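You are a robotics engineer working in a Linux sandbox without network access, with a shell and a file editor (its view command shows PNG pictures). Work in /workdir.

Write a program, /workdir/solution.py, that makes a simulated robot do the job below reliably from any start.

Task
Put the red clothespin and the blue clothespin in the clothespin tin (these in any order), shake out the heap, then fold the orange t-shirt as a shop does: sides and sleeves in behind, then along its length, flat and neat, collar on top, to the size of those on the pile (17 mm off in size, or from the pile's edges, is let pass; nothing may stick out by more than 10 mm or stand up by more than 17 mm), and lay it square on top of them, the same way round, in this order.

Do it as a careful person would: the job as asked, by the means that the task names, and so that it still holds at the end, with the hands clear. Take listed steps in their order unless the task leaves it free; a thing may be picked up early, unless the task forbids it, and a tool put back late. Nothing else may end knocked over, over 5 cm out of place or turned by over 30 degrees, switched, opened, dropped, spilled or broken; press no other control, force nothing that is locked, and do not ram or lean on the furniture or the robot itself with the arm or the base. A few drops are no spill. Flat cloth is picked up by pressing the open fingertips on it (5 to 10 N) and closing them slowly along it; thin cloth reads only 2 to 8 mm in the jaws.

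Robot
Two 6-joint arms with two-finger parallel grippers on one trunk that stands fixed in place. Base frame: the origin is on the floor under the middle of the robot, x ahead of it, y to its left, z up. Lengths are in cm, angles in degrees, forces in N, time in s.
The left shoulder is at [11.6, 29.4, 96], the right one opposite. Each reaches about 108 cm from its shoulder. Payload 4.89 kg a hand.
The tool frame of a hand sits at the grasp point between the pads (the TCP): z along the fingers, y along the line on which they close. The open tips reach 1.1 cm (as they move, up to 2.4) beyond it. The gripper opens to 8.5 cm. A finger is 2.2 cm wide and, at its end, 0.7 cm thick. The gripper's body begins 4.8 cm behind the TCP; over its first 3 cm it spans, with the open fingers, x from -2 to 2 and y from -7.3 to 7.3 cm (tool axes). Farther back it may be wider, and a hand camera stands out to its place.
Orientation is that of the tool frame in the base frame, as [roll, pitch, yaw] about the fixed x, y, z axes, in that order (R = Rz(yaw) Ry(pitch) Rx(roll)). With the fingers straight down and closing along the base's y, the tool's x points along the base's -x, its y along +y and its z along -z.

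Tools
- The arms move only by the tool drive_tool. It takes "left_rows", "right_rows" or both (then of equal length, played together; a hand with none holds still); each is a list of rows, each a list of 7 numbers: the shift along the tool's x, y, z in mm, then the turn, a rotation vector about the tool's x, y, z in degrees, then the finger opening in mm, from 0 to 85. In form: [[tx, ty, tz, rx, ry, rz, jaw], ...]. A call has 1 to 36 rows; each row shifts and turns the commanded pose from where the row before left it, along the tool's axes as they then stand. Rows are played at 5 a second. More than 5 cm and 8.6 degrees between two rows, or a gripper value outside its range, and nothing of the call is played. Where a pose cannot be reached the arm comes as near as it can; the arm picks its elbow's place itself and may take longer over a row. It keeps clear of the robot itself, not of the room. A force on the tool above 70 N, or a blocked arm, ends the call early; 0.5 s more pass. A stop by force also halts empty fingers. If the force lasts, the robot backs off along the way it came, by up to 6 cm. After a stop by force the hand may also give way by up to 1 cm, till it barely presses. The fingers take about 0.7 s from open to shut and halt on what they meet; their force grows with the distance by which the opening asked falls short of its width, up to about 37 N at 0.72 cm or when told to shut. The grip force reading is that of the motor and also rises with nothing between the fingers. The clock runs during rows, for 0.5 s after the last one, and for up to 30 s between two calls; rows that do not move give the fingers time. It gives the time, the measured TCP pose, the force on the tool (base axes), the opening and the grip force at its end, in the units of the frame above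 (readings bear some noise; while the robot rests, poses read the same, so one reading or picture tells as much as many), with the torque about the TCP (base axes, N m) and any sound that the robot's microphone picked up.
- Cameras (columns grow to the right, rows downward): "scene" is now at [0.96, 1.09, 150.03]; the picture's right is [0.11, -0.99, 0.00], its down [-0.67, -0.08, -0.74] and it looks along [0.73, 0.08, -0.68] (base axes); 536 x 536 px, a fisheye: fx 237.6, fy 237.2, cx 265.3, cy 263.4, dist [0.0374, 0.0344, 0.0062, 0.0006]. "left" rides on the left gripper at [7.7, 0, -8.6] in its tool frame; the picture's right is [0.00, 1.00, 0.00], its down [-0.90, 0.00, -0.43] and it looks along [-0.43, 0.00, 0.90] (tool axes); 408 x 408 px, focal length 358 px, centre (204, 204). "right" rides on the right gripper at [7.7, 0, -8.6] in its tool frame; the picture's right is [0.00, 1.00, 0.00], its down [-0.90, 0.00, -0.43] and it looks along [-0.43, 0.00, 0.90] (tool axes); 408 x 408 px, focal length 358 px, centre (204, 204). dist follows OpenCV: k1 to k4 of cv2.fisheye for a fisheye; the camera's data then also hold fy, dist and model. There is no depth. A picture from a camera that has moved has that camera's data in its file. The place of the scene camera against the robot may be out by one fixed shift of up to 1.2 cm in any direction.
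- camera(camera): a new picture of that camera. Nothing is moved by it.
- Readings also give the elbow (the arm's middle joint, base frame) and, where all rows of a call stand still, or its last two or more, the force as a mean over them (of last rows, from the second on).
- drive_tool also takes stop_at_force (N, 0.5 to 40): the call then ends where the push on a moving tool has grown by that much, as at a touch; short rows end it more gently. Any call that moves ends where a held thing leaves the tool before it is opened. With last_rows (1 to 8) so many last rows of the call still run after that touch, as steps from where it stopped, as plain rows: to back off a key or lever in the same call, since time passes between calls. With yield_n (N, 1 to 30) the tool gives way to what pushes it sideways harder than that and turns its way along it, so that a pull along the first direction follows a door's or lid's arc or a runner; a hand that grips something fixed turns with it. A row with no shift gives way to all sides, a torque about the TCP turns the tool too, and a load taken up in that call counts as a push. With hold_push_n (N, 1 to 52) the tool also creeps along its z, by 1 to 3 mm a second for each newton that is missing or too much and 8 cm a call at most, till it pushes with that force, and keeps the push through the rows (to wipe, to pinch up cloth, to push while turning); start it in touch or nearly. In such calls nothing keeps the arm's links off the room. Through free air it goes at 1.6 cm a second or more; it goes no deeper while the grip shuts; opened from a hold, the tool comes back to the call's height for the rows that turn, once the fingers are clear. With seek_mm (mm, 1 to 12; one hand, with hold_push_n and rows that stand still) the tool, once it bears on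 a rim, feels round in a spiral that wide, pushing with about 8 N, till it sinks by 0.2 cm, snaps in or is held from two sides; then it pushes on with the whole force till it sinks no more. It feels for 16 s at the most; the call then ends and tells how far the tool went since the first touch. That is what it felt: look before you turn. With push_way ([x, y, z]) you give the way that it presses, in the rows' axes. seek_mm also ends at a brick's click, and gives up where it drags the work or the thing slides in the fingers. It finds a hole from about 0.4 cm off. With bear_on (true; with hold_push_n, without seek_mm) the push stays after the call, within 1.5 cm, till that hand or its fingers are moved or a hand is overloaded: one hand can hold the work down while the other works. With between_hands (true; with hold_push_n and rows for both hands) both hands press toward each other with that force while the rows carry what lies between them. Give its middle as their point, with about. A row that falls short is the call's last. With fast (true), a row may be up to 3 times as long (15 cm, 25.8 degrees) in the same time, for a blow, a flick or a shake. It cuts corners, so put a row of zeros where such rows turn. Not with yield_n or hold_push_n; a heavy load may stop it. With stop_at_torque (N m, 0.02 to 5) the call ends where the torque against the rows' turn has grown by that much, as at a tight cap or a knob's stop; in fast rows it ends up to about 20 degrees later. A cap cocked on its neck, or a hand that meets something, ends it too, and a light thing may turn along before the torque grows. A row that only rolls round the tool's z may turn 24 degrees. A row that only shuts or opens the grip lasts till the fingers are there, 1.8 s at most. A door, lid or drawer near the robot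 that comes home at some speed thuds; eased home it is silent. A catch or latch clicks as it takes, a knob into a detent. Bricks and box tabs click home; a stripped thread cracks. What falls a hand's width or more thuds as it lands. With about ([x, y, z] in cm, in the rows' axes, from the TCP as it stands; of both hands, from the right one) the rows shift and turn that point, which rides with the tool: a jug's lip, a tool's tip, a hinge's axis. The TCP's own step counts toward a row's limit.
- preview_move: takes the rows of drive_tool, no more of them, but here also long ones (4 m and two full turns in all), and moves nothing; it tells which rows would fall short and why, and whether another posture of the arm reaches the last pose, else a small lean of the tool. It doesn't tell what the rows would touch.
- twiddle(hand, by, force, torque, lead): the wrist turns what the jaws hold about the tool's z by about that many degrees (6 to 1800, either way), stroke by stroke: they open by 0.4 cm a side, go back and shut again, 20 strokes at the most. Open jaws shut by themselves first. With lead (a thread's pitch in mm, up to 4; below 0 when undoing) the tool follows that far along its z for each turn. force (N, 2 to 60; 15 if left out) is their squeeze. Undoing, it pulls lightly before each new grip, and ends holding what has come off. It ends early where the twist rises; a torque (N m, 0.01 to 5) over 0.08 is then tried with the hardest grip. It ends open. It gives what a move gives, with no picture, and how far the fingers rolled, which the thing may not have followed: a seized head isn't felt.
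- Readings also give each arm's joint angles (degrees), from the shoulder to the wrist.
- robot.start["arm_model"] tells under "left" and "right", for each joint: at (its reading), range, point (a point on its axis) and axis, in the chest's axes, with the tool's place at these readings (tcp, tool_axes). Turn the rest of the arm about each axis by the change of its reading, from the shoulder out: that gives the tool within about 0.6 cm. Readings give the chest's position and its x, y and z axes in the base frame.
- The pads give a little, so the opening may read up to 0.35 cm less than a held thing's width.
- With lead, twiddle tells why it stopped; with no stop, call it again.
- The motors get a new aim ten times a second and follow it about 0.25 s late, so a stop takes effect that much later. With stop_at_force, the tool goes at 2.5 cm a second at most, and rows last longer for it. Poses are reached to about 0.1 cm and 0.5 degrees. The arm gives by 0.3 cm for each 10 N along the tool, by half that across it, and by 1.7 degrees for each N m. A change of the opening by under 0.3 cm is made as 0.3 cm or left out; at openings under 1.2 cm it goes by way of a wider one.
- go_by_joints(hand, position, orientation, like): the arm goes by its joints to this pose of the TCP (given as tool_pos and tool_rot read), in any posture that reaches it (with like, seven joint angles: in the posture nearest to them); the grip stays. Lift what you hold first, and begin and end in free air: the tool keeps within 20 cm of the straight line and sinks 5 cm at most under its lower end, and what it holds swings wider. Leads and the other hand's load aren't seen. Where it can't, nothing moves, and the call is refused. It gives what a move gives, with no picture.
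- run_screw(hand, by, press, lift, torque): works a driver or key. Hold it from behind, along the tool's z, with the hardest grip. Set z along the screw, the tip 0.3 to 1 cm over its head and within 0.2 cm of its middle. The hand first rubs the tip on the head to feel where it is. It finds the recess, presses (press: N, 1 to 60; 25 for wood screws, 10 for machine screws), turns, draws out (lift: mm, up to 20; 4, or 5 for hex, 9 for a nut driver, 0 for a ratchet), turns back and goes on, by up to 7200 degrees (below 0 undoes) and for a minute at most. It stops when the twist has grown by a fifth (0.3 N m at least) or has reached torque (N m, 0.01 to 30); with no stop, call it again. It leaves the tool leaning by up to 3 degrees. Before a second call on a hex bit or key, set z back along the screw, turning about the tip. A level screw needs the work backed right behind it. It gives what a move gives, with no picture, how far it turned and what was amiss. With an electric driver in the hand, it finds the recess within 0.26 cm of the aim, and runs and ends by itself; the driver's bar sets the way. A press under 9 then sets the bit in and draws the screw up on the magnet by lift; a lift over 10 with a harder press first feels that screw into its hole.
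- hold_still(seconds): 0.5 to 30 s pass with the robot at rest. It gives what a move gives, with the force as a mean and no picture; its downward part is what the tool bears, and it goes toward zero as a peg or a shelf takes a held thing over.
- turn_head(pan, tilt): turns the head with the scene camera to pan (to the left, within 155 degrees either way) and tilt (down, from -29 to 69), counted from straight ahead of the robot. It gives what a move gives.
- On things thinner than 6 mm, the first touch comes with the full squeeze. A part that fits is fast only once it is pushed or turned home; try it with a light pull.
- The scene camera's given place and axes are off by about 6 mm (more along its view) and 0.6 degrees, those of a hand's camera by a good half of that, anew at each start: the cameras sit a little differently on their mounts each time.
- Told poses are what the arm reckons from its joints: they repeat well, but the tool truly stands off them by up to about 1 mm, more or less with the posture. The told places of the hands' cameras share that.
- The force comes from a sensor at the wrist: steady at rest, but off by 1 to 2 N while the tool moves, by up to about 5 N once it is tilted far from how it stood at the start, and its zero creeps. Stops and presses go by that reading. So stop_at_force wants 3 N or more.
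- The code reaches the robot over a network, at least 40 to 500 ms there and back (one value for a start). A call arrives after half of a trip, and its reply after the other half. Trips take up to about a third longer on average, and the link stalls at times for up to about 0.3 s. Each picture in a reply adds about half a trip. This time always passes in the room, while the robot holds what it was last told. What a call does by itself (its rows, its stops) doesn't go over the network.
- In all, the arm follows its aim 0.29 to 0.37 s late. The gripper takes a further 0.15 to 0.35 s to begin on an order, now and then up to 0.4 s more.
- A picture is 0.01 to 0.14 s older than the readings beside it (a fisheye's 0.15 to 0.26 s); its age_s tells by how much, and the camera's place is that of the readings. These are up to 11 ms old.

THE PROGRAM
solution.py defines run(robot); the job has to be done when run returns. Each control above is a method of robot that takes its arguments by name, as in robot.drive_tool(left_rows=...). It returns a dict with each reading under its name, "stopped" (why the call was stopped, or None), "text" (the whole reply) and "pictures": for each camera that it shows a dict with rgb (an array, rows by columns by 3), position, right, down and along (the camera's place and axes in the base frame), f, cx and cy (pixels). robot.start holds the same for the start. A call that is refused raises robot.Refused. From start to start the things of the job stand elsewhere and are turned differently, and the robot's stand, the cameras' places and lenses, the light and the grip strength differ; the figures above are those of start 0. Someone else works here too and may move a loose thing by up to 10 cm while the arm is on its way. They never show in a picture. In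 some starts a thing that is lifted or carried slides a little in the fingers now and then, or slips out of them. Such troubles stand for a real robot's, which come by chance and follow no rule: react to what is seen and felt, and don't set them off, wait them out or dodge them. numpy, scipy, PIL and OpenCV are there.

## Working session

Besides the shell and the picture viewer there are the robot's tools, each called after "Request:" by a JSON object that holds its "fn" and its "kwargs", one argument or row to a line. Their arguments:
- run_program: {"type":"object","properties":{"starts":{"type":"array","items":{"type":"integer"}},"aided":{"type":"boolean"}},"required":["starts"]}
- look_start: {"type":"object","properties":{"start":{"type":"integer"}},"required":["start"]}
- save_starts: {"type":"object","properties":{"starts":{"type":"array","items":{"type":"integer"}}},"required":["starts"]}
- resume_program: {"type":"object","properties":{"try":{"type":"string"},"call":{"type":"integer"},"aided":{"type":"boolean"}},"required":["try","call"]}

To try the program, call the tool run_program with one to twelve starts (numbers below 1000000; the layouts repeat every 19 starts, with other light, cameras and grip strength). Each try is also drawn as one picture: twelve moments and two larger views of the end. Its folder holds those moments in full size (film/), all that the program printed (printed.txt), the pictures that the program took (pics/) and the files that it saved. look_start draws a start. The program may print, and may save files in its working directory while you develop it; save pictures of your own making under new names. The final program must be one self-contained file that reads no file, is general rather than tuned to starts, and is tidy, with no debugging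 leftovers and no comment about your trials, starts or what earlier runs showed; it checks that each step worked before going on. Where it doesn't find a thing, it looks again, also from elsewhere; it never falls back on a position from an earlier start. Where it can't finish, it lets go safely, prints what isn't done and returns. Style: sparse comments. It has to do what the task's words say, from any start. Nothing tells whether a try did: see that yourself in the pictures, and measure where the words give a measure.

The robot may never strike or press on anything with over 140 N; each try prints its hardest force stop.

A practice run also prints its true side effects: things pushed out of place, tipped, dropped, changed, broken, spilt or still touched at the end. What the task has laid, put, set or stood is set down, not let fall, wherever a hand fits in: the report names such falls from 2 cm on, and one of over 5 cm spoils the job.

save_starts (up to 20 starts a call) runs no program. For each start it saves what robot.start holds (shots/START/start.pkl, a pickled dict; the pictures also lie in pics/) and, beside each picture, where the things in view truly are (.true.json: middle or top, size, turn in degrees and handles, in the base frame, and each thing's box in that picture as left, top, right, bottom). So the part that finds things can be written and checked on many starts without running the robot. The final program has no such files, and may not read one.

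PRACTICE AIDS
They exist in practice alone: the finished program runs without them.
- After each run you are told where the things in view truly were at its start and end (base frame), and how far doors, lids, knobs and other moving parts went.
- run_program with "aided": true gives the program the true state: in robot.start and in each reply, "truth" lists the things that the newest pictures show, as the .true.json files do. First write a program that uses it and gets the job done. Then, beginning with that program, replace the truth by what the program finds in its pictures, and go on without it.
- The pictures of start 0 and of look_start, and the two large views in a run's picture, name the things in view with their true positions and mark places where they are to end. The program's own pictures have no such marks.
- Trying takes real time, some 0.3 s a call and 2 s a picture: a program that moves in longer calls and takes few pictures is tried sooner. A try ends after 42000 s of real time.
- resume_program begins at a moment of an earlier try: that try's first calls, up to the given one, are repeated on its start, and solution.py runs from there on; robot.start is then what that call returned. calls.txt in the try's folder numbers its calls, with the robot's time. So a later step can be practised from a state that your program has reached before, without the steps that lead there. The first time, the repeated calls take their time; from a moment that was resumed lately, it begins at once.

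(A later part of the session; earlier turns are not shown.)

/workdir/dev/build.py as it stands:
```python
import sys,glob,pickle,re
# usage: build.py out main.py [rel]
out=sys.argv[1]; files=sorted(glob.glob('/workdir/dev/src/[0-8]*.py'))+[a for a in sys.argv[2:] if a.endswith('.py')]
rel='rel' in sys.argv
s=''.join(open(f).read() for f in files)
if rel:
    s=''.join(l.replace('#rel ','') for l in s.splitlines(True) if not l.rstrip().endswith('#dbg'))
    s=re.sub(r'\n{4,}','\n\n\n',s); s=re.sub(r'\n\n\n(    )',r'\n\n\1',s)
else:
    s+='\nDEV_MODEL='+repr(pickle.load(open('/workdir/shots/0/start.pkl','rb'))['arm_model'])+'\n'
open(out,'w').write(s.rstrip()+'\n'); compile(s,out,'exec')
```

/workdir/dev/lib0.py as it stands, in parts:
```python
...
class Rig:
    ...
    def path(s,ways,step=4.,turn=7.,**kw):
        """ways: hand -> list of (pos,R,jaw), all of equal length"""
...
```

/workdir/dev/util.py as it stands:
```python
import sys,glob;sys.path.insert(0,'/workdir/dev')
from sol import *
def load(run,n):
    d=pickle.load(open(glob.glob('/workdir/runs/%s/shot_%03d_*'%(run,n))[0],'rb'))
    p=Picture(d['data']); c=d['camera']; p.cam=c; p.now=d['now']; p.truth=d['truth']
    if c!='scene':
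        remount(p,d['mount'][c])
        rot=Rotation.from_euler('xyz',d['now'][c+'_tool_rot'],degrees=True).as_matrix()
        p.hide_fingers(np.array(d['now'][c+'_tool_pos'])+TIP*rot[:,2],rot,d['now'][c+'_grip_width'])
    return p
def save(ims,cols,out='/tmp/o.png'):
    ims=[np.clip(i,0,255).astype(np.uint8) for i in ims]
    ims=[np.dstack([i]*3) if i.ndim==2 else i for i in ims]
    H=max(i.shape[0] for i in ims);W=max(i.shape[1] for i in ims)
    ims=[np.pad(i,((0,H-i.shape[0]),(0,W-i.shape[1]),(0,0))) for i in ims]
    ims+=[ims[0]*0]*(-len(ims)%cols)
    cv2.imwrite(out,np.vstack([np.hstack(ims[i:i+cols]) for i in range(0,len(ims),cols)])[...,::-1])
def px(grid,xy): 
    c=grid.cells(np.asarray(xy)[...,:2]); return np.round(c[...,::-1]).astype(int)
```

```bash
cd /workdir; ls runs/005_start3; cat dev/sheet.py; grep -v "^\[" runs/005_start3/log.txt | cut -c1-220 | head -70
```

```text
calls.txt
film
film.png
log.txt
pics
printed.txt
shot_000_left.pkl
shot_001_right.pkl
shot_002_scene.pkl
shot_003_left.pkl
shot_004_right.pkl
shot_005_scene.pkl
shot_006_left.pkl
shot_007_right.pkl
shot_008_scene.pkl
shot_009_scene.pkl
shot_010_left.pkl
shot_011_right.pkl
shot_012_scene.pkl
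shot_013_scene.pkl
shot_014_left.pkl
shot_015_right.pkl
shot_016_scene.pkl
shot_017_scene.pkl
shot_018_left.pkl
shot_019_right.pkl
shot_020_left.pkl
shot_021_right.pkl
shot_022_scene.pkl
solution.py
top_002.png
top_005.png
top_008.png
top_012.png
top_016.png
top_020.png
import sys,glob,cv2,numpy as np
# sheet.py out scale pattern dirs...
out,scale,pat=sys.argv[1],float(sys.argv[2]),sys.argv[3]
rows=[]
for d in sys.argv[4:]:
    ims=[]
    for f in sorted(glob.glob(d+'/'+pat)):
        im=cv2.resize(cv2.imread(f),None,fx=scale,fy=scale,interpolation=cv2.INTER_AREA)
        cv2.putText(im,d.split('start')[-1]+':'+f.split('_')[-1][:-4],(3,14),0,0.5,(0,255,255),1); ims.append(im)
    if ims: rows.append(np.hstack(ims))
W=max(r.shape[1] for r in rows)
cv2.imwrite(out,np.vstack([np.pad(r,((0,0),(0,W-r.shape[1]),(0,0))) for r in rows]))
{'open': 30, 'rows': 6, 'force': 7, 'shake': None}
  shot 0 left ([[87.8, 8.7, 74.2], [79.0, 5.9, 74.2], [76.3, 2.9, 74.1], [94.2, 6.8, 74.1]], [83.7, -7.5, 74.2], 0.2, 81.3)
  shot 1 right ([[87.8, 8.7, 74.2], [79.0, 5.9, 74.2], [76.3, 2.9, 74.1], [94.2, 6.8, 74.1]], [83.7, -7.5, 74.2], 0.2, 81.3)
area 321.7200000000001
PINCH {'left': (array([82.81392685, -8.51273663]), 145.71618314492545)} {'left': 40.71618314492545}
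GRIP 0 {'left': 0.29}
  text: ['left hand out of reach, approached as far as the arm can: row 3 (row 3: the arm would meet the other arm; short by 3.8 cm and 2.0 degrees)']
  shot 2 scene ([[87.6, 5.7, 74.2], [78.3, 5.4, 74.2], [78.6, -0.4, 74.1], [93.5, 2.8, 74.1]], [82.4, -8.5, 86.7], 0.21, 89.5)
  shot 3 left ([[79.3, 25.4, 79.8], [70.5, 22.9, 75.7], [61.0, 28.6, 74.1], [81.5, 24.4, 79.3]], [68.9, 42.1, 75.1], 0.29, 82.2)
  shot 4 right ([[79.3, 25.4, 79.8], [70.5, 22.9, 75.7], [61.0, 28.6, 74.1], [81.5, 24.4, 79.3]], [68.9, 42.1, 75.1], 0.29, 82.2)
area 441.68000000000006
PINCH {'left': (array([84.06296358, 26.44301961]), 241.699244233994)} {'left': -28.300755766006006}
GRIP 0 {'left': 0.12}
  text: ['left hand out of reach, approached as far as the arm can: row 14 (row 14: the arm would meet the other arm; short by 2.6 cm and 1.0 degrees)']
  shot 5 scene ([[76.5, -3.6, 95.7], [71.0, -1.7, 79.6], [64.5, 2.5, 81.3], [69.7, -3.6, 126.2]], [62.1, -6.6, 103.8], 0.14, 128.3)
  shot 6 left ([[71.4, 20.5, 79.4], [72.7, 6.4, 74.4], [63.1, 8.2, 74.4], [65.7, 48.9, 78.2]], [57.2, 27.9, 74.3], 0.41, 79.4)
  shot 7 right ([[71.4, 20.5, 79.4], [72.7, 6.4, 74.4], [63.1, 8.2, 74.4], [65.7, 48.9, 78.2]], [57.2, 27.9, 74.3], 0.41, 79.4)
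area 609.2000000000002
PINCH {'right': (array([72.97362313,  7.54590609]), 207.80960605662412), 'left': (array([64.06442483, 48.44957921]), 12.186951506201325)} {'right': -62.19039394337588, 'left': -77.81304849379868}
GRIP 0 {'right': 0.2, 'left': 1.92}
  shot 8 scene ([[88.3, 14.7, 94.9], [91.2, -10.1, 108.2], [95.1, 8.4, 82.1], [90.2, 32.5, 108.0]], [94.0, 30.1, 94.1], 0.18, 112.4)
  stopped: stopped in row 8 (right hand): the force on the tool changed by as much as was asked; the commanded pose now lies on the row's line, as far along as the tool got
SPAN 46.8441225398275
  shot 9 scene ([[88.1, 12.1, 93.9], [91.2, -12.6, 108.2], [93.4, 4.3, 81.9], [90.2, 35.1, 108.0]], [93.0, 27.5, 90.4], 0.17, 111.8)
  shot 10 left ([[72.9, 13.7, 74.1], [57.3, -5.6, 74.1], [88.4, 3.9, 74.1], [62.4, 36.0, 75.4]], [80.7, 28.8, 74.2], 0.57, 78.7)
  shot 11 right ([[72.9, 13.7, 74.1], [57.3, -5.6, 74.1], [88.4, 3.9, 74.1], [62.4, 36.0, 75.4]], [80.7, 28.8, 74.2], 0.57, 78.7)
area 851.7200000000001
KIND sleeve [array([63.49670085, 34.09284315]), array([86.39233524,  4.79960114])]
PINCH {'left': (array([63.49670085, 34.09284315]), 218.01122745602814), 'right': (array([86.39233524,  4.79960114]), 218.01122745602814)} {'left': -51.98877254397189, 'right': 143.01122745602814}
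GRIP 0 {'left': 0.33, 'right': 0.23}
  shot 12 scene ([[92.8, 27.3, 88.4], [89.1, -2.2, 85.4], [92.7, -8.5, 117.5], [91.8, 32.5, 118.4]], [98.4, 12.4, 105.7], 0.23, 119.4)
  stopped: stopped in row 14 (left hand): the force on the tool changed by as much as was asked; the commanded pose now lies on the row's line, as far along as the tool got
SPAN 48.525943107465665
  shot 13 scene ([[89.8, 25.7, 90.0], [91.3, -3.0, 87.7], [92.8, -14.1, 117.5], [92.3, 38.0, 118.3]], [92.1, 12.4, 111.0], 0.14, 120.0)
  shot 14 left ([[79.2, 25.9, 74.1], [81.4, -1.8, 75.2], [60.3, -10.0, 74.8], [69.5, 36.6, 75.8]], [69.0, 14.2, 75.6], 0.53, 77.9)
  shot 15 right ([[79.2, 25.9, 74.1], [81.4, -1.8, 75.2], [60.3, -10.0, 74.8], [69.5, 36.6, 75.8]], [69.0, 14.2, 75.6], 0.53, 77.9)
area 790.3200000000002
KIND hem [array([78.19992457, 23.9404467 ]), array([79.64305044, -0.47594251])]
PINCH {'left': (array([78.19992457, 23.9404467 ]), 183.38252060787667), 'right': (array([79.64305044, -0.47594251]), 183.38252060787667)} {'left': -86.61747939212333, 'right': 93.38252060787667}
GRIP 0 {'left': 0.29, 'right': 0.29}
  shot 16 scene ([[92.3, 25.7, 117.0], [94.0, -2.5, 118.3], [94.6, -4.2, 84.0], [95.6, 27.5, 85.9]], [93.3, 14.6, 79.6], 0.14, 119.2)
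  stopped: stopped in row 4 (left hand): the force on the tool changed by as much as was asked; the commanded pose now lies on the row's line, as far along as the tool got
SPAN 26.710241298130608
  shot 17 scene ([[92.2, 26.6, 116.9], [93.9, -3.4, 118.1], [93.0, -2.4, 84.0], [92.2, 28.6, 85.7]], [92.1, 14.3, 79.9], 0.13, 119.4)
  shot 18 left ([[62.3, 26.1, 75.2], [64.1, -2.6, 75.7], [85.9, -3.1, 74.6], [83.4, 30.6, 74.2]], [89.5, 13.9, 74.2], 0.61, 78.0)
  shot 19 right ([[62.3, 26.1, 75.2], [64.1, -2.6, 75.7], [85.9, -3.1, 74.6], [83.4, 30.6, 74.2]], [89.5, 13.9, 74.2], 0.61, 78.0)
area 944.9600000000002
  shot 20 left ([[62.3, 26.1, 75.2], [64.1, -2.6, 75.7], [85.9, -3.1, 74.6], [83.4, 30.6, 74.2]], [89.5, 13.9, 74.2], 0.61, 78.0)
  shot 21 right ([[62.3, 26.1, 75.2], [64.1, -2.6, 75.7], [85.9, -3.1, 74.6], [83.4, 30.6, 74.2]], [89.5, 13.9, 74.2], 0.61, 78.0)
  shot 22 scene ([[62.3, 26.1, 75.2], [64.1, -2.6, 75.7], [85.9, -3.1, 74.6], [83.4, 30.6, 74.2]], [89.5, 13.9, 74.2], 0.61, 78.0)
```

View /workdir/start0/pics/000_scene.png

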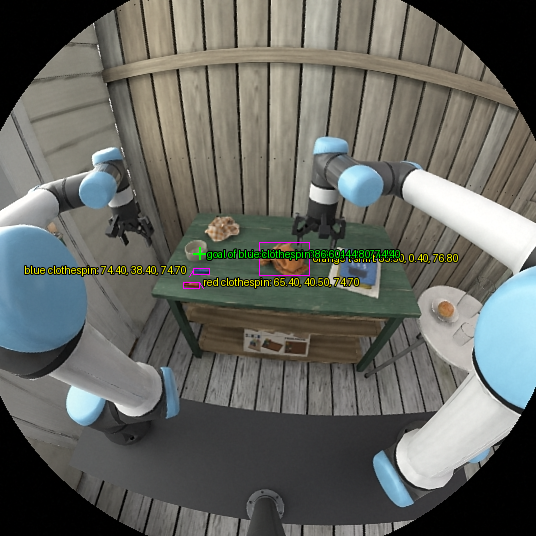

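```bash
cd /workdir; python3 dev/sheet.py /tmp/o.png 0.6 'top_*.png' runs/005_start{0,2,3,4,5,6}; python3 -c "
import cv2;print(cv2.imread('/tmp/o.png').shape)"
```

```text
(1368, 1872, 3)
```

View /tmp/o.png

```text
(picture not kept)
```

```bash
cd /workdir; tail -n 14 runs/003_start0/printed.txt | cut -c1-170; echo; tail -n 8 runs/002_start2/printed.txt | cut -c1-170; echo; grep "^\[" runs/005_start2/log.txt | grep " left " | cut -c1-150
```

```text
right_joint angles: [-2.3, 55.5, 0.0, 18.0, 48.8, 91.0, -2.0]
right_elbow: [40.99, -42.7, 120.09]
chest position: [-0.01, 0.01, 96.0]
chest axes: [[1.0, 0.0, 0.0], [0.0, 1.0, 0.0], [0.0, 0.0, 1.0]]
head pan, tilt: [-0.1, 40.0] []
left hand would fall short: row 1 (row 1: joint 3 at its end (1 is at the shoulder); short by 17.4 cm and 0.0 degrees; no clear posture reaches the last pose from here)
[9.3] above left [84.96, 1.08, 86.06] [179.9, 15.1, 149.8] F [-0.4, -0.3, -0.5] w 5.96 0.1 wall 15.8
stopped: stopped in row 10 (left hand): the force on the tool changed by as much as was asked; the commanded pose now lies on the row's line, as far along as the tool got
[14.1] down left [85.1, 0.95, 77.35] [179.8, 15.3, 149.8] F [-0.7, -0.2, 2.5] w 6.0 0.8 wall 67.5
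[18.3] grip left [85.08, 0.98, 77.72] [179.9, 15.2, 149.8] F [-0.5, -0.3, 8.8] w 1.4 35.6 wall 178.1
[21.5] lift left [81.86, 3.47, 112.54] [-179.9, 6.1, 150.4] F [-1.0, -0.6, -0.9] w 1.32 33.5 wall 296.1
{'name': 'orange t-shirt', 'centre': [82.2, 3.2, 106.8], 'corners': [[87.8, -3.8, 105.0], [88.8, 8.7, 102.2], [73.2, 7.0, 105.2], [74.8, -0.1, 109.5]], 'top_z': 114.5, 'o
[21.5] still left [81.86, 3.47, 112.54] [-179.9, 6.1, 150.4] F [-1.0, -0.6, -0.9] w 1.32 33.5 wall 452.9
{'name': 'orange t-shirt', 'centre': [82.2, 3.2, 106.8], 'corners': [[87.8, -3.8, 105.0], [88.8, 8.8, 102.2], [73.2, 7.0, 105.2], [74.8, -0.1, 109.5]], 'top_z': 114.5, 'o


[3.4|12]   drive7  left [63.95, 26.01, 116.03] [179.9, 0.0, 179.9] F [-0.6, 0.0, -0.6] w 8.53 0.0
[7.4|133]   drive14  left [76.62, 5.24, 74.13] [-179.8, 0.1, 150.6] F [0.2, 0.1, 2.1] w 3.74 0.4
[11.0|316]   drive5  left [76.61, 5.21, 74.23] [-180.0, 0.4, 150.0] F [-1.3, -1.4, 8.4] w 0.43 27.5
[12.2|376]   drive2  left [76.5, 5.33, 79.85] [179.9, 0.1, 150.1] F [-0.1, 0.1, -0.7] w 0.4 27.0
[14.4|496]   drive12  left [73.73, 0.28, 101.34] [-178.5, 12.9, 150.7] F [-0.7, 0.5, -1.3] w 0.4 26.8
[16.0|589]   drive9 {'fast': True} left [73.78, 0.31, 101.31] [-178.6, 13.1, 150.7] F [-1.1, 0.2, -0.7] w 0.4 26.9
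[20.2|780]   drive13  left [68.03, 43.86, 76.85] [-179.8, 0.1, 150.3] F [-0.2, -0.4, 0.2] w 4.0 0.1
[23.2|810]   drive11  left [64.02, 25.99, 116.03] [179.8, 0.1, 179.9] F [-0.4, 0.3, -0.4] w 8.53 0.1
[27.4|862]   drive15  left [74.53, 9.23, 74.43] [-179.9, 0.1, 95.9] F [-0.8, 0.4, 8.1] w 3.85 0.8
[34.7|1430]   drive5  left [74.52, 9.35, 74.56] [-179.9, 0.4, 95.6] F [-2.6, -1.0, 10.8] w 0.65 12.5
[36.6|1581]   drive2  left [74.59, 9.42, 79.84] [-179.8, 0.3, 95.7] F [-0.5, 0.0, -0.6] w 0.43 26.6
[39.5|1786]   drive13  left [72.13, -1.56, 116.95] [159.6, 19.4, 90.1] F [-1.2, 0.7, -1.6] w 0.43 26.8
[42.3|1965]   drive9 {'fast': True} left [71.97, -1.48, 116.88] [159.6, 19.2, 90.0] F [-2.3, -0.1, -1.0] w 0.43 26.6
[47.1|2377]   drive16  left [67.9, 47.92, 76.94] [179.9, 0.1, 96.1] F [-0.3, -0.1, 0.3] w 4.03 0.0
[50.5|2538]   drive13  left [64.15, 25.99, 115.99] [179.8, -0.1, 179.9] F [-0.1, 0.6, 0.1] w 8.53 0.1
[54.5|2622]   drive14  left [70.79, 53.11, 73.99] [179.9, -0.3, -116.7] F [-0.8, 0.4, 2.4] w 3.85 0.2
[62.2|3214]   drive5  left [70.85, 53.22, 73.99] [-179.9, 0.1, -116.6] F [-0.1, 0.1, 7.0] w 0.36 4.2
[63.4|3304]   drive2  left [70.78, 53.23, 79.98] [-179.9, 0.0, -116.6] F [-0.6, -0.1, -0.3] w 0.36 3.9
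[66.4|3510]   drive10  left [89.94, 31.13, 107.94] [-177.7, 19.7, -179.9] F [-1.0, 0.4, -0.8] w 0.36 4.9
[69.4|3652]   drive21 {'stop_at_force': 3} left [89.95, 35.13, 107.92] [-177.6, 19.8, -179.7] F [-1.0, -1.4, -1.1] w 0.4 6.0
[70.5|3706]   drive1  left [89.97, 34.69, 107.98] [-177.6, 19.7, -179.7] F [-1.4, -0.8, -1.0] w 0.4 5.7
[73.1|3837]   drive9 {'fast': True} left [89.93, 34.63, 108.05] [-177.6, 19.7, -179.7] F [-1.0, -1.1, -0.7] w 0.4 5.3
[77.3|4106]   drive13  left [63.15, 34.79, 75.44] [-180.0, 30.0, 179.9] F [-1.0, 1.5, -0.6] w 3.49 0.0
[80.5|4191]   drive11  left [63.81, 25.91, 116.03] [-180.0, 0.2, -179.9] F [-0.5, -0.2, -0.3] w 8.53 0.1
[85.6|4278]   drive19  left [83.39, 19.68, 74.12] [-179.9, -0.2, 57.9] F [-1.8, 0.0, 4.9] w 3.82 0.1
[89.2|4525]   drive5  left [83.35, 19.65, 74.22] [179.8, -0.1, 58.2] F [-0.2, 0.2, 7.4] w 0.47 26.7
[90.4|4600]   drive2  left [83.06, 19.73, 79.81] [-179.9, 0.0, 58.2] F [-1.0, -0.3, -0.9] w 0.47 26.9
[93.6|4785]   drive11  left [92.06, 29.24, 118.03] [145.2, 4.9, 88.4] F [-2.4, 1.4, -1.7] w 0.47 26.9
[96.3|4987]   drive21 {'stop_at_force': 3} left [92.02, 32.13, 118.04] [145.2, 5.0, 88.3] F [-2.0, -0.2, -1.4] w 0.47 27.0
[97.5|5077]   drive1  left [92.02, 31.61, 117.95] [145.2, 4.9, 88.4] F [-1.8, 0.8, -1.3] w 0.47 26.9
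[100.1|5244]   drive9 {'fast': True} left [92.01, 31.6, 117.98] [145.2, 4.9, 88.4] F [-1.9, 0.3, -1.2] w 0.47 26.9
[104.7|5547]   drive15  left [62.05, 31.6, 75.52] [149.8, 0.1, 89.8] F [-0.9, 1.8, -0.6] w 3.49 0.1
[108.4|5616]   drive14  left [64.08, 25.87, 115.96] [179.8, 0.0, -179.9] F [-1.0, 0.5, -0.2] w 8.53 0.0
[112.8|5706]   drive16  left [65.48, 25.84, 74.23] [-179.9, 0.3, 86.5] F [-1.3, 0.4, 6.0] w 3.85 1.6
[120.4|6201]   drive5  left [65.58, 25.89, 74.37] [-180.0, -0.2, 86.0] F [-2.3, 0.1, 9.6] w 0.4 6.3
[121.6|6271]   drive2  left [65.56, 25.87, 79.86] [-179.9, -0.2, 86.1] F [-0.4, 0.0, -0.5] w 0.36 5.6
[124.9|6375]   drive12  left [92.01, 24.64, 118.0] [145.7, 6.1, 88.0] F [-2.1, 1.4, -1.2] w 0.32 5.3
[126.6|6429]   drive21 {'stop_at_force': 3} left [91.99, 25.75, 118.03] [145.5, 6.1, 87.9] F [-1.9, -0.4, -1.1] w 0.32 4.9
[127.8|6458]   drive1  left [92.04, 25.26, 118.01] [145.5, 6.1, 87.9] F [-1.9, 1.2, -1.1] w 0.32 5.5
[130.5|6521]   drive9 {'fast': True} left [91.93, 25.31, 118.02] [145.6, 6.1, 87.9] F [-2.3, 0.4, -0.9] w 0.32 5.5
[134.9|6605]   drive15  left [62.14, 25.18, 75.45] [149.7, 0.2, 89.9] F [-1.4, 1.6, -0.9] w 3.53 0.0
[138.5|6635]   drive14  left [64.16, 26.0, 116.0] [179.9, -0.1, -179.8] F [-0.4, 0.2, 0.1] w 8.53 0.0
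[140.9|6644]   drive6  left [71.91, 25.94, 94.01] [179.9, -0.2, -179.9] F [-0.9, 0.2, 0.4] w 8.53 0.1tail: cannot open 'runs/002_start2/printed.txt' for reading: No such file or directory
```

```bash
cd /workdir; sed -n 60,146p dev/jit.py; cat dev/kin.py | head -40; python3 -c "
import pickle;d=pickle.load(open('shots/0/start.pkl','rb'));print(d['arm_model']);print([k for k in d])"
```

```text
        v=s.lit(e)
        if v is not None: return (RDI,s.const(v if isinstance(v,tuple) else [v]*4))
        if isinstance(e,ast.Name) and s.type[e.id]=='f': return (RDI,s.slot[e.id])
        s.flt(e,i,x); return x
    def flt(s,e,i,x):
        P=lambda c,a,b,imm=b'':s.op([0x0F,c],a,b,imm=imm)
        if s.lit(e) is not None or (isinstance(e,ast.Name) and s.type[e.id]=='f'): P(0x28,x,s.farg(e,i,x))
        elif s.ty(e)=='i': s.int(e,i,x); P(0x57,x,x); s.op([0x0F,0x2A],x,IR[i],1,b'\xF3'); P(0xC6,x,x,b'\0')
        elif isinstance(e,ast.Subscript):
            if s.type[e.value.id]=='V': P(0x10,x,s.addr(e,i,x))
            else: s.op([0x0F,0x10],x,s.addr(e,i,x),0,b'\xF3'); P(0xC6,x,x,b'\0')
        elif isinstance(e,ast.UnaryOp): s.flt(e.operand,i,x); P(0x59,x,(RDI,s.const([-1]*4)))
        elif isinstance(e,ast.BinOp): s.flt(e.left,i,x); P({ast.Add:0x58,ast.Sub:0x5C,ast.Mult:0x59,ast.Div:0x5E}[type(e.op)],x,s.farg(e.right,i,x+1))
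        else:
            f=e.func.id; a=e.args; s.flt(a[0],i,x)
            if f in('X','Y','Z','W'): P(0xC6,x,x,bytes([0x55*'XYZW'.index(f)]))
            elif f=='sqrt': P(0x51,x,x)
            elif f=='abs': P(0x57,x+1,x+1); P(0x5C,x+1,x); P(0x5F,x,x+1)
            elif f in('min','max'): P(0x5D if f=='min' else 0x5F,x,s.farg(a[1],i,x+1))
            elif f=='dot': P(0x59,x,s.farg(a[1],i,x+1)); s.op([0x0F,0x70],x+1,x,0,b'\x66',b'\xB1'); P(0x58,x,x+1); s.op([0x0F,0x70],x+1,x,0,b'\x66',b'\x4E'); P(0x58,x,x+1)
            elif f=='cross':
                s.flt(a[1],i,x+1); s.op([0x0F,0x70],x+2,x,0,b'\x66',b'\xC9'); s.op([0x0F,0x70],x+3,x+1,0,b'\x66',b'\xC9')
                P(0x59,x,x+3); P(0x59,x+2,x+1); P(0x5C,x,x+2); P(0xC6,x,x,b'\xC9')
            elif f=='vec':
                s.flt(a[1],i,x+1); s.op([0x0F,0x3A,0x21],x,x+1,0,b'\x66',b'\x10'); s.flt(a[2],i,x+1); s.op([0x0F,0x3A,0x21],x,x+1,0,b'\x66',b'\x28')
            else: raise Exception(f)
    def cond(s,e,l,want):
        if isinstance(e,ast.BoolOp):
            if isinstance(e.op,ast.Or)==want:
                for v in e.values: s.cond(v,l,want)
            else:
                k=s.label()
                for v in e.values[:-1]: s.cond(v,k,not want)
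                s.cond(e.values[-1],l,want); s.mark(k)
            return
        a,b,o=e.left,e.comparators[0],type(e.ops[0])
        if s.ty(a)==s.ty(b)=='i': s.int(a,0,0); s.op([0x3B],0,s.iarg(b,1,0),1); cc={ast.Lt:12,ast.GtE:13,ast.LtE:14,ast.Gt:15,ast.Eq:4,ast.NotEq:5}[o]
        else: s.flt(a,0,0); s.op([0x0F,0x2E],0,s.farg(b,0,1)); cc={ast.Lt:2,ast.GtE:3,ast.LtE:6,ast.Gt:7,ast.Eq:4,ast.NotEq:5}[o]
        s.jump(l,cc if want else cc^1)
    def assign(s,t,v):
        if isinstance(t,ast.Name):
            k=s.type.get(t.id) or s.ty(v)
            if k=='i': s.int(v,0,0); s.op([0x89],0,(RDI,s.var(t.id,k)),1)
            else: s.flt(v,0,0); s.op([0x0F,0x29],0,(RDI,s.var(t.id,k)))
        else:
            k=s.type[t.value.id]
            if k=='I': s.int(v,0,0); s.op([0x89],0,s.addr(t,1,0))
            else: s.flt(v,0,0); s.op([0x0F,0x11],0,s.addr(t,0,1),0,b'\xF3' if k=='F' else b'')
    def block(s,body):
        for n in body:
            if isinstance(n,ast.Assign): s.assign(n.targets[0],n.value)
            elif isinstance(n,ast.AugAssign): s.assign(n.target,ast.BinOp(n.target,n.op,n.value))
            elif isinstance(n,ast.If):
                a,b=s.label(),s.label(); s.cond(n.test,a,False); s.block(n.body)
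                if n.orelse: s.jump(b)
                s.mark(a); s.block(n.orelse); s.mark(b)
            elif isinstance(n,(ast.For,ast.While)):
                top,nxt,out=s.label(),s.label(),s.label()
                if isinstance(n,ast.For):
                    r=n.iter.args; lim=ast.Name('_l%d'%top); s.assign(n.target,r[0] if len(r)>1 else ast.Constant(0)); s.assign(lim,r[-1]); test=ast.Compare(n.target,[ast.Lt()],[lim])
                else: test=n.test
                s.mark(top); s.cond(test,out,False); s.loops.append((nxt,out)); s.block(n.body); s.loops.pop(); s.mark(nxt)
                if isinstance(n,ast.For): s.op([0xFF],0,(RDI,s.slot[n.target.id]),1)
                s.jump(top); s.mark(out)
            elif isinstance(n,ast.Continue): s.jump(s.loops[-1][0])
            elif isinstance(n,ast.Break): s.jump(s.loops[-1][1])
            elif isinstance(n,ast.Return): s.assign(ast.Name('_ret'),n.value); s.jump(s.end)
            else: raise Exception(ast.dump(n))
def kind(v):
    if isinstance(v,np.ndarray):
        assert v.flags.c_contiguous and v.dtype in(np.int32,np.float32),v.dtype
        return 'I' if v.dtype==np.int32 else 'V' if v.ndim>1 and v.shape[-1]==4 else 'F'
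    return 'i' if isinstance(v,(int,np.integer)) else 'f'
def jit(fn):
    st={}
    def call(*args):
        if not st:
            c=Comp(fn,args); m=mmap.mmap(-1,len(c.b)+64,prot=7); m.write(c.b); fr=mmap.mmap(-1,16*len(c.slot)+64)
            F=np.frombuffer(fr,np.float32)
            for v,o in c.consts.items(): F[o//4:o//4+4]=v
            st.update(m=m,F=F,I=np.frombuffer(fr,np.int64),f=ctypes.CFUNCTYPE(None,ctypes.c_void_p)(ctypes.addressof(ctypes.c_char.from_buffer(m))),k=[kind(a) for a in args],p=F.ctypes.data)
        F,I=st['F'],st['I']
        for j,(a,k) in enumerate(zip(args,st['k'])):
            if k=='f': F[4*j:4*j+4]=a
            else: I[2*j]=a if k=='i' else a.__array_interface__['data'][0]
        st['f'](st['p']); return int(I[2*len(args)])
    return call
import numpy as np, pickle
from scipy.spatial.transform import Rotation as Rot
class Arm:
    def __init__(s,m,chest=(0,0,96.)):
        k=[i for i,a in enumerate(m['axis']) if np.any(a)]
        s.k=k
        s.at=np.radians(np.array(m['at'])[k]); s.rng=np.radians(np.array(m['range'])[k])
        s.pt=np.array(m['point'])[k]+chest; s.ax=np.array(m['axis'])[k]; s.ax/=np.linalg.norm(s.ax,axis=1)[:,None]
        s.tcp=np.array(m['tcp'])+chest; s.R=Rot.from_matrix(np.array(m['tool_axes']).T).as_matrix()
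    def fk(s,q):
        R=np.eye(3); t=np.zeros(3); P=[];A=[]
        for p,a,Q in zip(s.pt,s.ax,Rot.from_rotvec(s.ax*(q-s.at)[:,None]).as_matrix()):
            P.append(R@p+t);A.append(R@a)
            t=t+R@(p-Q@p); R=R@Q
        return R@s.tcp+t,R@s.R,np.array(P),np.array(A)
    def ik(s,p,R,q=None,it=60):
        q=s.at.copy() if q is None else q.copy()
        for _ in range(it):
            x,Q,P,A=s.fk(q)
            e=np.r_[p-x,30*Rot.from_matrix(R@Q.T).as_rotvec()]
            if np.abs(e).max()<.02: break
            J=np.vstack([np.cross(A,x-P).T,30*A.T])
            d=np.linalg.solve(J.T@J+1*np.eye(6),J.T@e)
            q=np.clip(q+d*min(1,.3/np.abs(d).max()),s.rng[:,0],s.rng[:,1])
        return q,np.abs(e).max()
_d=pickle.load(open('/workdir/shots/0/start.pkl','rb'))
ARM={h:Arm(_d['arm_model'][h]) for h in('left','right')}
{'left': {'at': [-23.99, -6.66, 0.0, 104.42, 97.73, 90.0, -23.96], 'range': [[-170.0, 170.0], [-95.0, 112.0], [0.0, 0.0], [2.0, 164.0], [-66.0, 273.0], [-170.0, 170.0], [-175.0, 175.0]], 'point': [[6.0, 42.0, 0.0], [11.61, 29.39, 0.0], [11.61, 29.39, 0.0], [1.78, 39.36, 42.21], [37.27, 55.15, 36.92], [42.43, 43.54, 36.92], [51.56, 47.61, 26.92]], 'axis': [[0.0, 0.0, -1.0], [-0.4065, 0.9136, 0.0], [0.0, 0.0, 0.0], [-0.4065, 0.9136, 0.0], [0.4065, -0.9136, 0.0], [0.9136, 0.4065, -0.0004], [0.0004, 0.0002, 1.0]], 'slides': [False, False, False, False, False, False, False], 'tcp': [51.56, 47.6, 12.71], 'tool_axes': [[-1.0, -0.0005, 0.0004], [-0.0005, 1.0, -0.0002], [-0.0004, -0.0002, -1.0]]}, 'right': {'at': [21.67, 13.01, 0.0, 83.01, 96.15, 89.96, 21.72], 'range': [[-170.0, 170.0], [-95.0, 112.0], [0.0, 0.0], [2.0, 164.0], [-66.0, 273.0], [-170.0, 170.0], [-175.0, 175.0]], 'point': [[6.0, -42.0, 0.0], [0.91, -29.17, 0.0], [0.91, -29.17, 0.0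], [14.63, -37.82, 41.41], [50.86, -23.43, 37.29], [46.17, -11.62, 37.29], [55.49, -7.92, 27.32]], 'axis': [[0.0, 0.0, 1.0], [-0.3692, 0.9294, 0.0], [0.0, 0.0, 0.0], [-0.3692, 0.9294, 0.0], [0.3692, -0.9294, 0.0], [-0.9294, -0.3692, -0.0022], [0.0018, 0.0014, -1.0]], 'slides': [False, False, False, False, False, False, False], 'tcp': [55.51, -7.9, 13.11], 'tool_axes': [[-1.0, 0.0009, -0.0018], [0.0009, 1.0, 0.0014], [0.0018, 0.0014, -1.0]]}}
['stopped', 'text', 't', 'left_tool_pos', 'left_tool_rot', 'left_contact_force', 'left_moment', 'left_grip_width', 'left_finger_force', 'left_joint angles', 'left_elbow', 'right_tool_pos', 'right_tool_rot', 'right_contact_force', 'right_moment', 'right_grip_width', 'right_finger_force', 'right_joint angles', 'right_elbow', 'chest position', 'chest axes', 'head pan, tilt', 'pictures', 'arm_model']
```

```bash
cd /workdir; python3 dev/build.py dev/sol.py; cat > /tmp/a.py <<'E'
import sys;sys.path.insert(0,'/workdir/dev')
from util import *
ims=[]
for r,n in ((3,12),(4,12),(3,20),(1,0),(7,0),(8,0),(9,0),(10,0),(11,0)):
    fs=sorted(glob.glob('runs/005_start%d/top_*'%r))
    f='runs/005_start%d/top_%03d.png'%(r,n) if n else fs[3]
    ims.append(cv2.resize(cv2.imread(f)[140:370,60:380,::-1],None,fx=2,fy=2,interpolation=cv2.INTER_CUBIC))
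save(ims,3)
E
python3 /tmp/a.py
```

```text
(no output)
```

View /tmp/o.png

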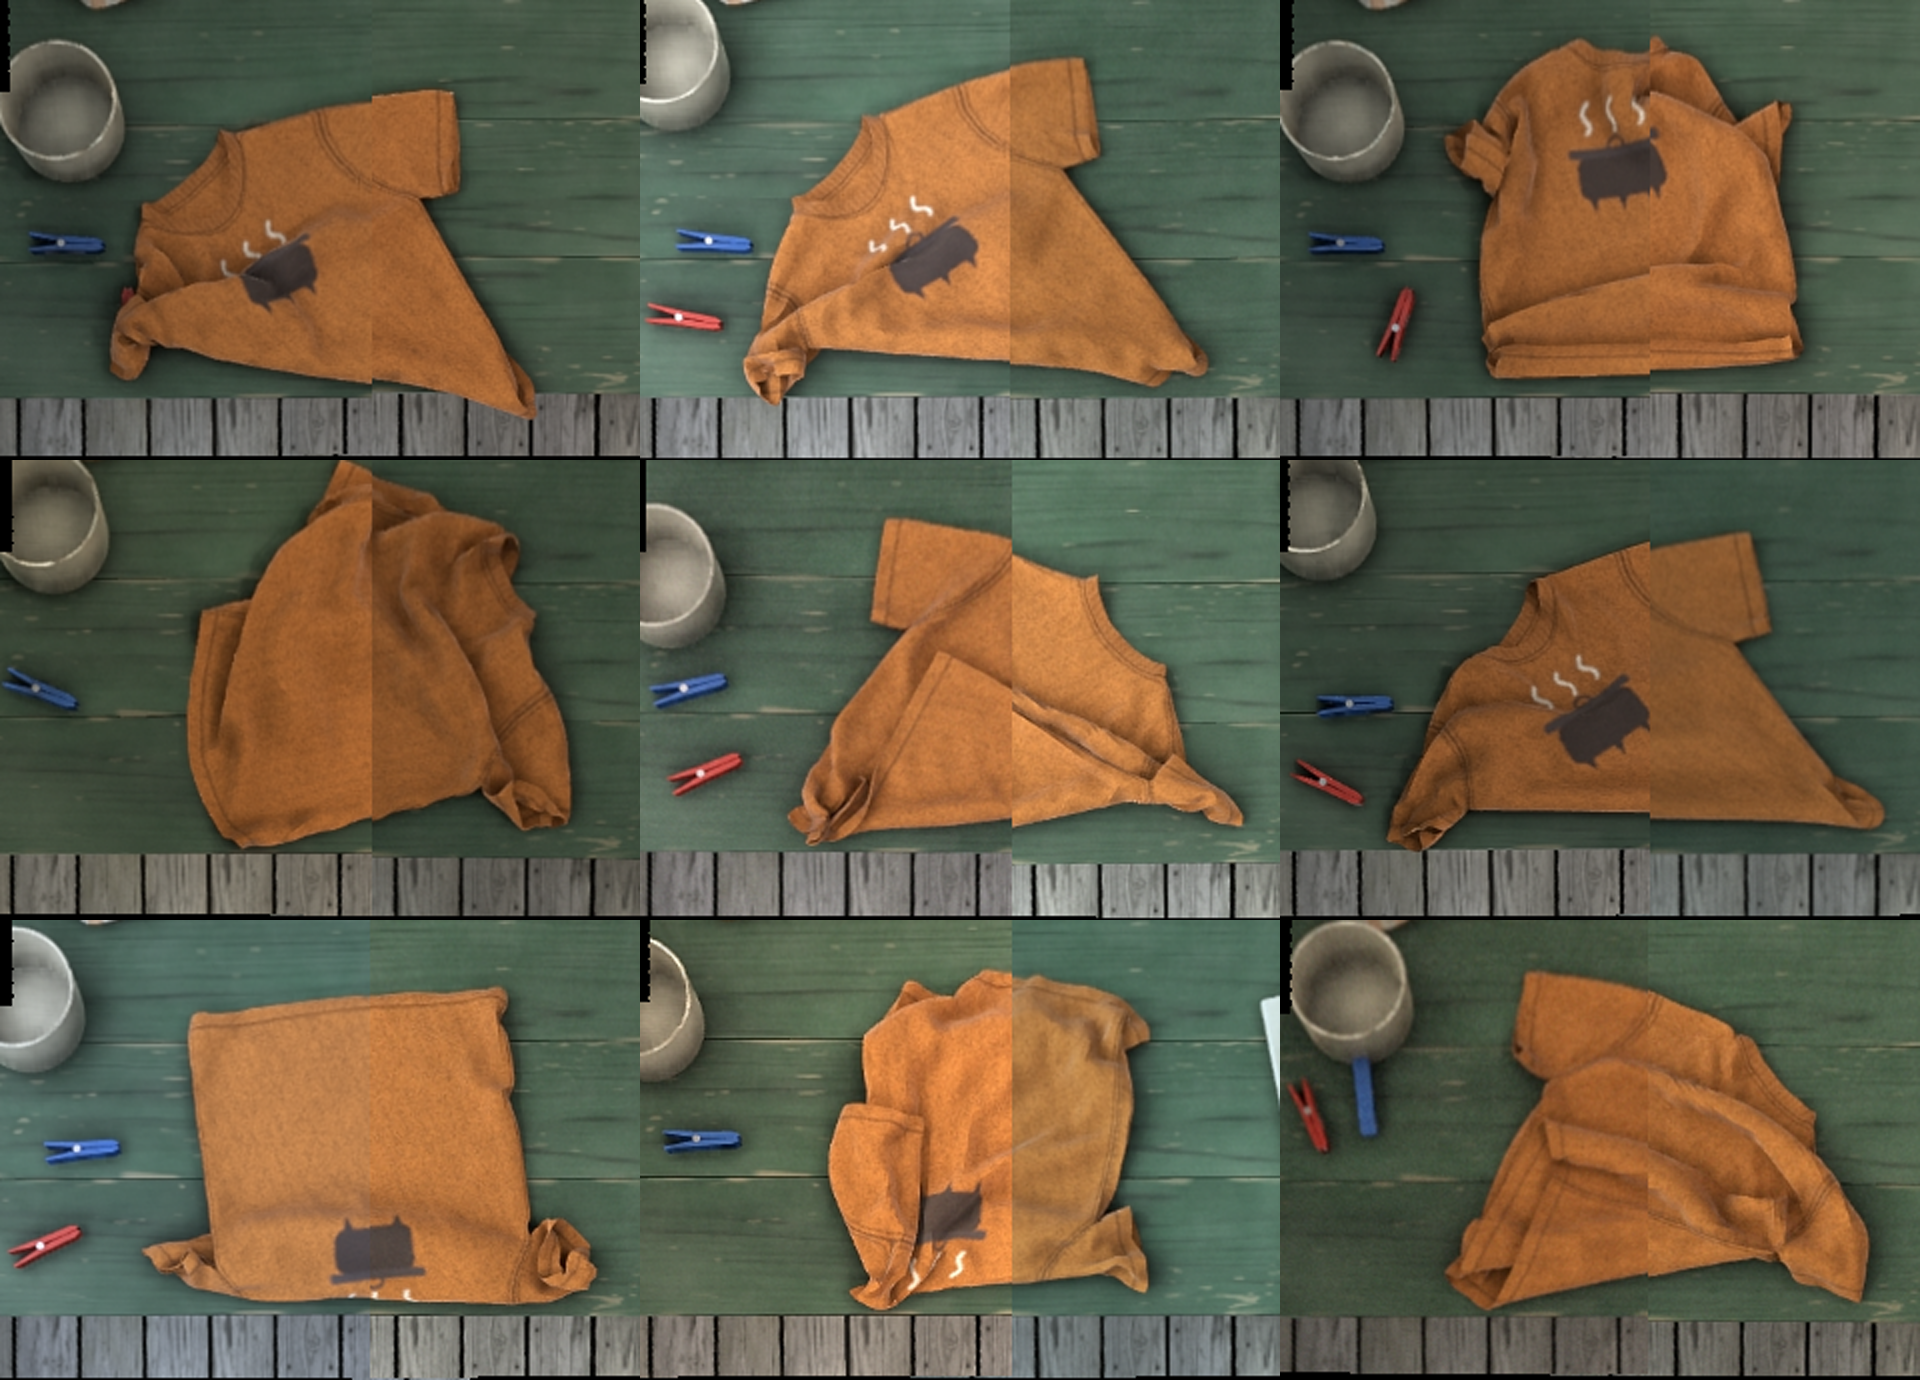

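```bash
cd /workdir; cat > /tmp/a.py <<'E'
import sys;sys.path.insert(0,'/workdir/dev')
from util import *
ims=[]
for r,n in ((1,8),(1,10),(2,8),(2,10),(5,8),(5,10),(7,8),(7,10)):
    p=load('004_start%d'%r,n); ims.append(p.rgb)
print(p.truth.keys())
for k,v in p.truth.items(): print(v)
save(ims,4)
E
python3 /tmp/a.py; grep -h "text:" runs/005*/log.txt | cut -c1-200 | head -20
```

```text
dict_keys(['red clothespin', 'clothespin tin inside', 'blue clothespin', 'orange t-shirt', 'folded blue t-shirt', 'folded yellow t-shirt', 'laundry board', 'clothespin tin', 'checked napkin'])
{'name': 'red clothespin', 'centre': [66.1, 38.4, 74.7], 'size': [7.4, 1.8, 1.5], 'yaw': -79.0, 'tilt': 0, 'foot_top_z': [74.0, 75.5]}
{'name': 'clothespin tin inside', 'top': [84.1, 44.1, 74.4], 'size': [7.2, 7.2], 'yaw': -65.0}
{'name': 'blue clothespin', 'centre': [73.8, 40.4, 74.7], 'size': [7.4, 1.8, 1.5], 'yaw': -89.0, 'tilt': 0, 'foot_top_z': [74.0, 75.5]}
{'name': 'orange t-shirt', 'centre': [85.5, 0.4, 76.8], 'corners': [[81.4, -10.9, 75.2], [96.4, 2.8, 75.1], [85.8, 13.0, 74.7], [76.0, -2.7, 77.8]], 'top_z': 81.3, 'own_corners': [[86.0, -6.1, 74.2], [93.1, -0.4, 74.2], [94.6, 3.4, 74.1], [79.4, -6.6, 74.1]], 'lies_open': 0.2, 'neck': [83.9, 10.5, 74.2]}
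{'name': 'folded blue t-shirt', 'centre': [89.5, -34.5, 77.9], 'size': [18.9, 22.9, 2.1], 'yaw': -62.0, 'tilt': 0, 'foot_top_z': [76.9, 79.0]}
{'name': 'folded yellow t-shirt', 'centre': [89.1, -34.7, 75.8], 'size': [18.9, 22.9, 2.1], 'yaw': -64.0, 'tilt': 0, 'foot_top_z': [74.6, 77.0]}
{'name': 'laundry board', 'centre': [89.1, -34.4, 74.4], 'size': [24.0, 28.0, 0.8], 'yaw': -63.0, 'tilt': 0, 'foot_top_z': [74.0, 74.8]}
{'name': 'clothespin tin', 'centre': [84.1, 44.1, 76.5], 'size': [11.0, 11.0, 5.0], 'yaw': -65.0, 'tilt': 0, 'foot_top_z': [74.0, 79.0]}
{'name': 'checked napkin', 'centre': [109.6, 37.2, 76.0], 'corners': [[115.1, 28.9, 74.1], [119.5, 40.7, 76.1], [103.5, 45.7, 75.8], [98.9, 32.9, 75.8]], 'top_z': 80.1, 'own_corners': [[119.7, 38.9, 74.1], [115.1, 28.9, 74.1], [111.8, 33.9, 76.4], [103.1, 43.4, 74.1]], 'lies_open': 0.25}
  text: ['left hand out of reach, approached as far as the arm can: row 11 (row 11: the arm would meet the other arm; short by 1.0 cm and 1.0 degrees)']
  text: ['stops so far: 1, the hardest at 100 N']
  text: ['stops so far: 1, the hardest at 100 N']
  text: ['stops so far: 1, the hardest at 100 N']
  text: ['stops so far: 1, the hardest at 100 N']
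  text: ['stops so far: 1, the hardest at 100 N']
  text: ['left hand out of reach, approached as far as the arm can: row 3 (row 3: the arm would meet the other arm; short by 3.1 cm and 2.0 degrees)', 'stops so far: 1, the hardest at 100 N']
  text: ['stops so far: 1, the hardest at 100 N']
  text: ['stops so far: 1, the hardest at 100 N']
  text: ['stops so far: 1, the hardest at 100 N']
  text: ['stops so far: 1, the hardest at 100 N']
  text: ['stops so far: 1, the hardest at 100 N']
  text: ['stops so far: 1, the hardest at 100 N']
  text: ['stops so far: 1, the hardest at 100 N']
  text: ['stops so far: 1, the hardest at 100 N']
  text: ['stops so far: 1, the hardest at 100 N']
  text: ['stops so far: 1, the hardest at 100 N']
  text: ['stops so far: 1, the hardest at 100 N']
  text: ['stops so far: 1, the hardest at 100 N']
  text: ['stops so far: 1, the hardest at 100 N']
```

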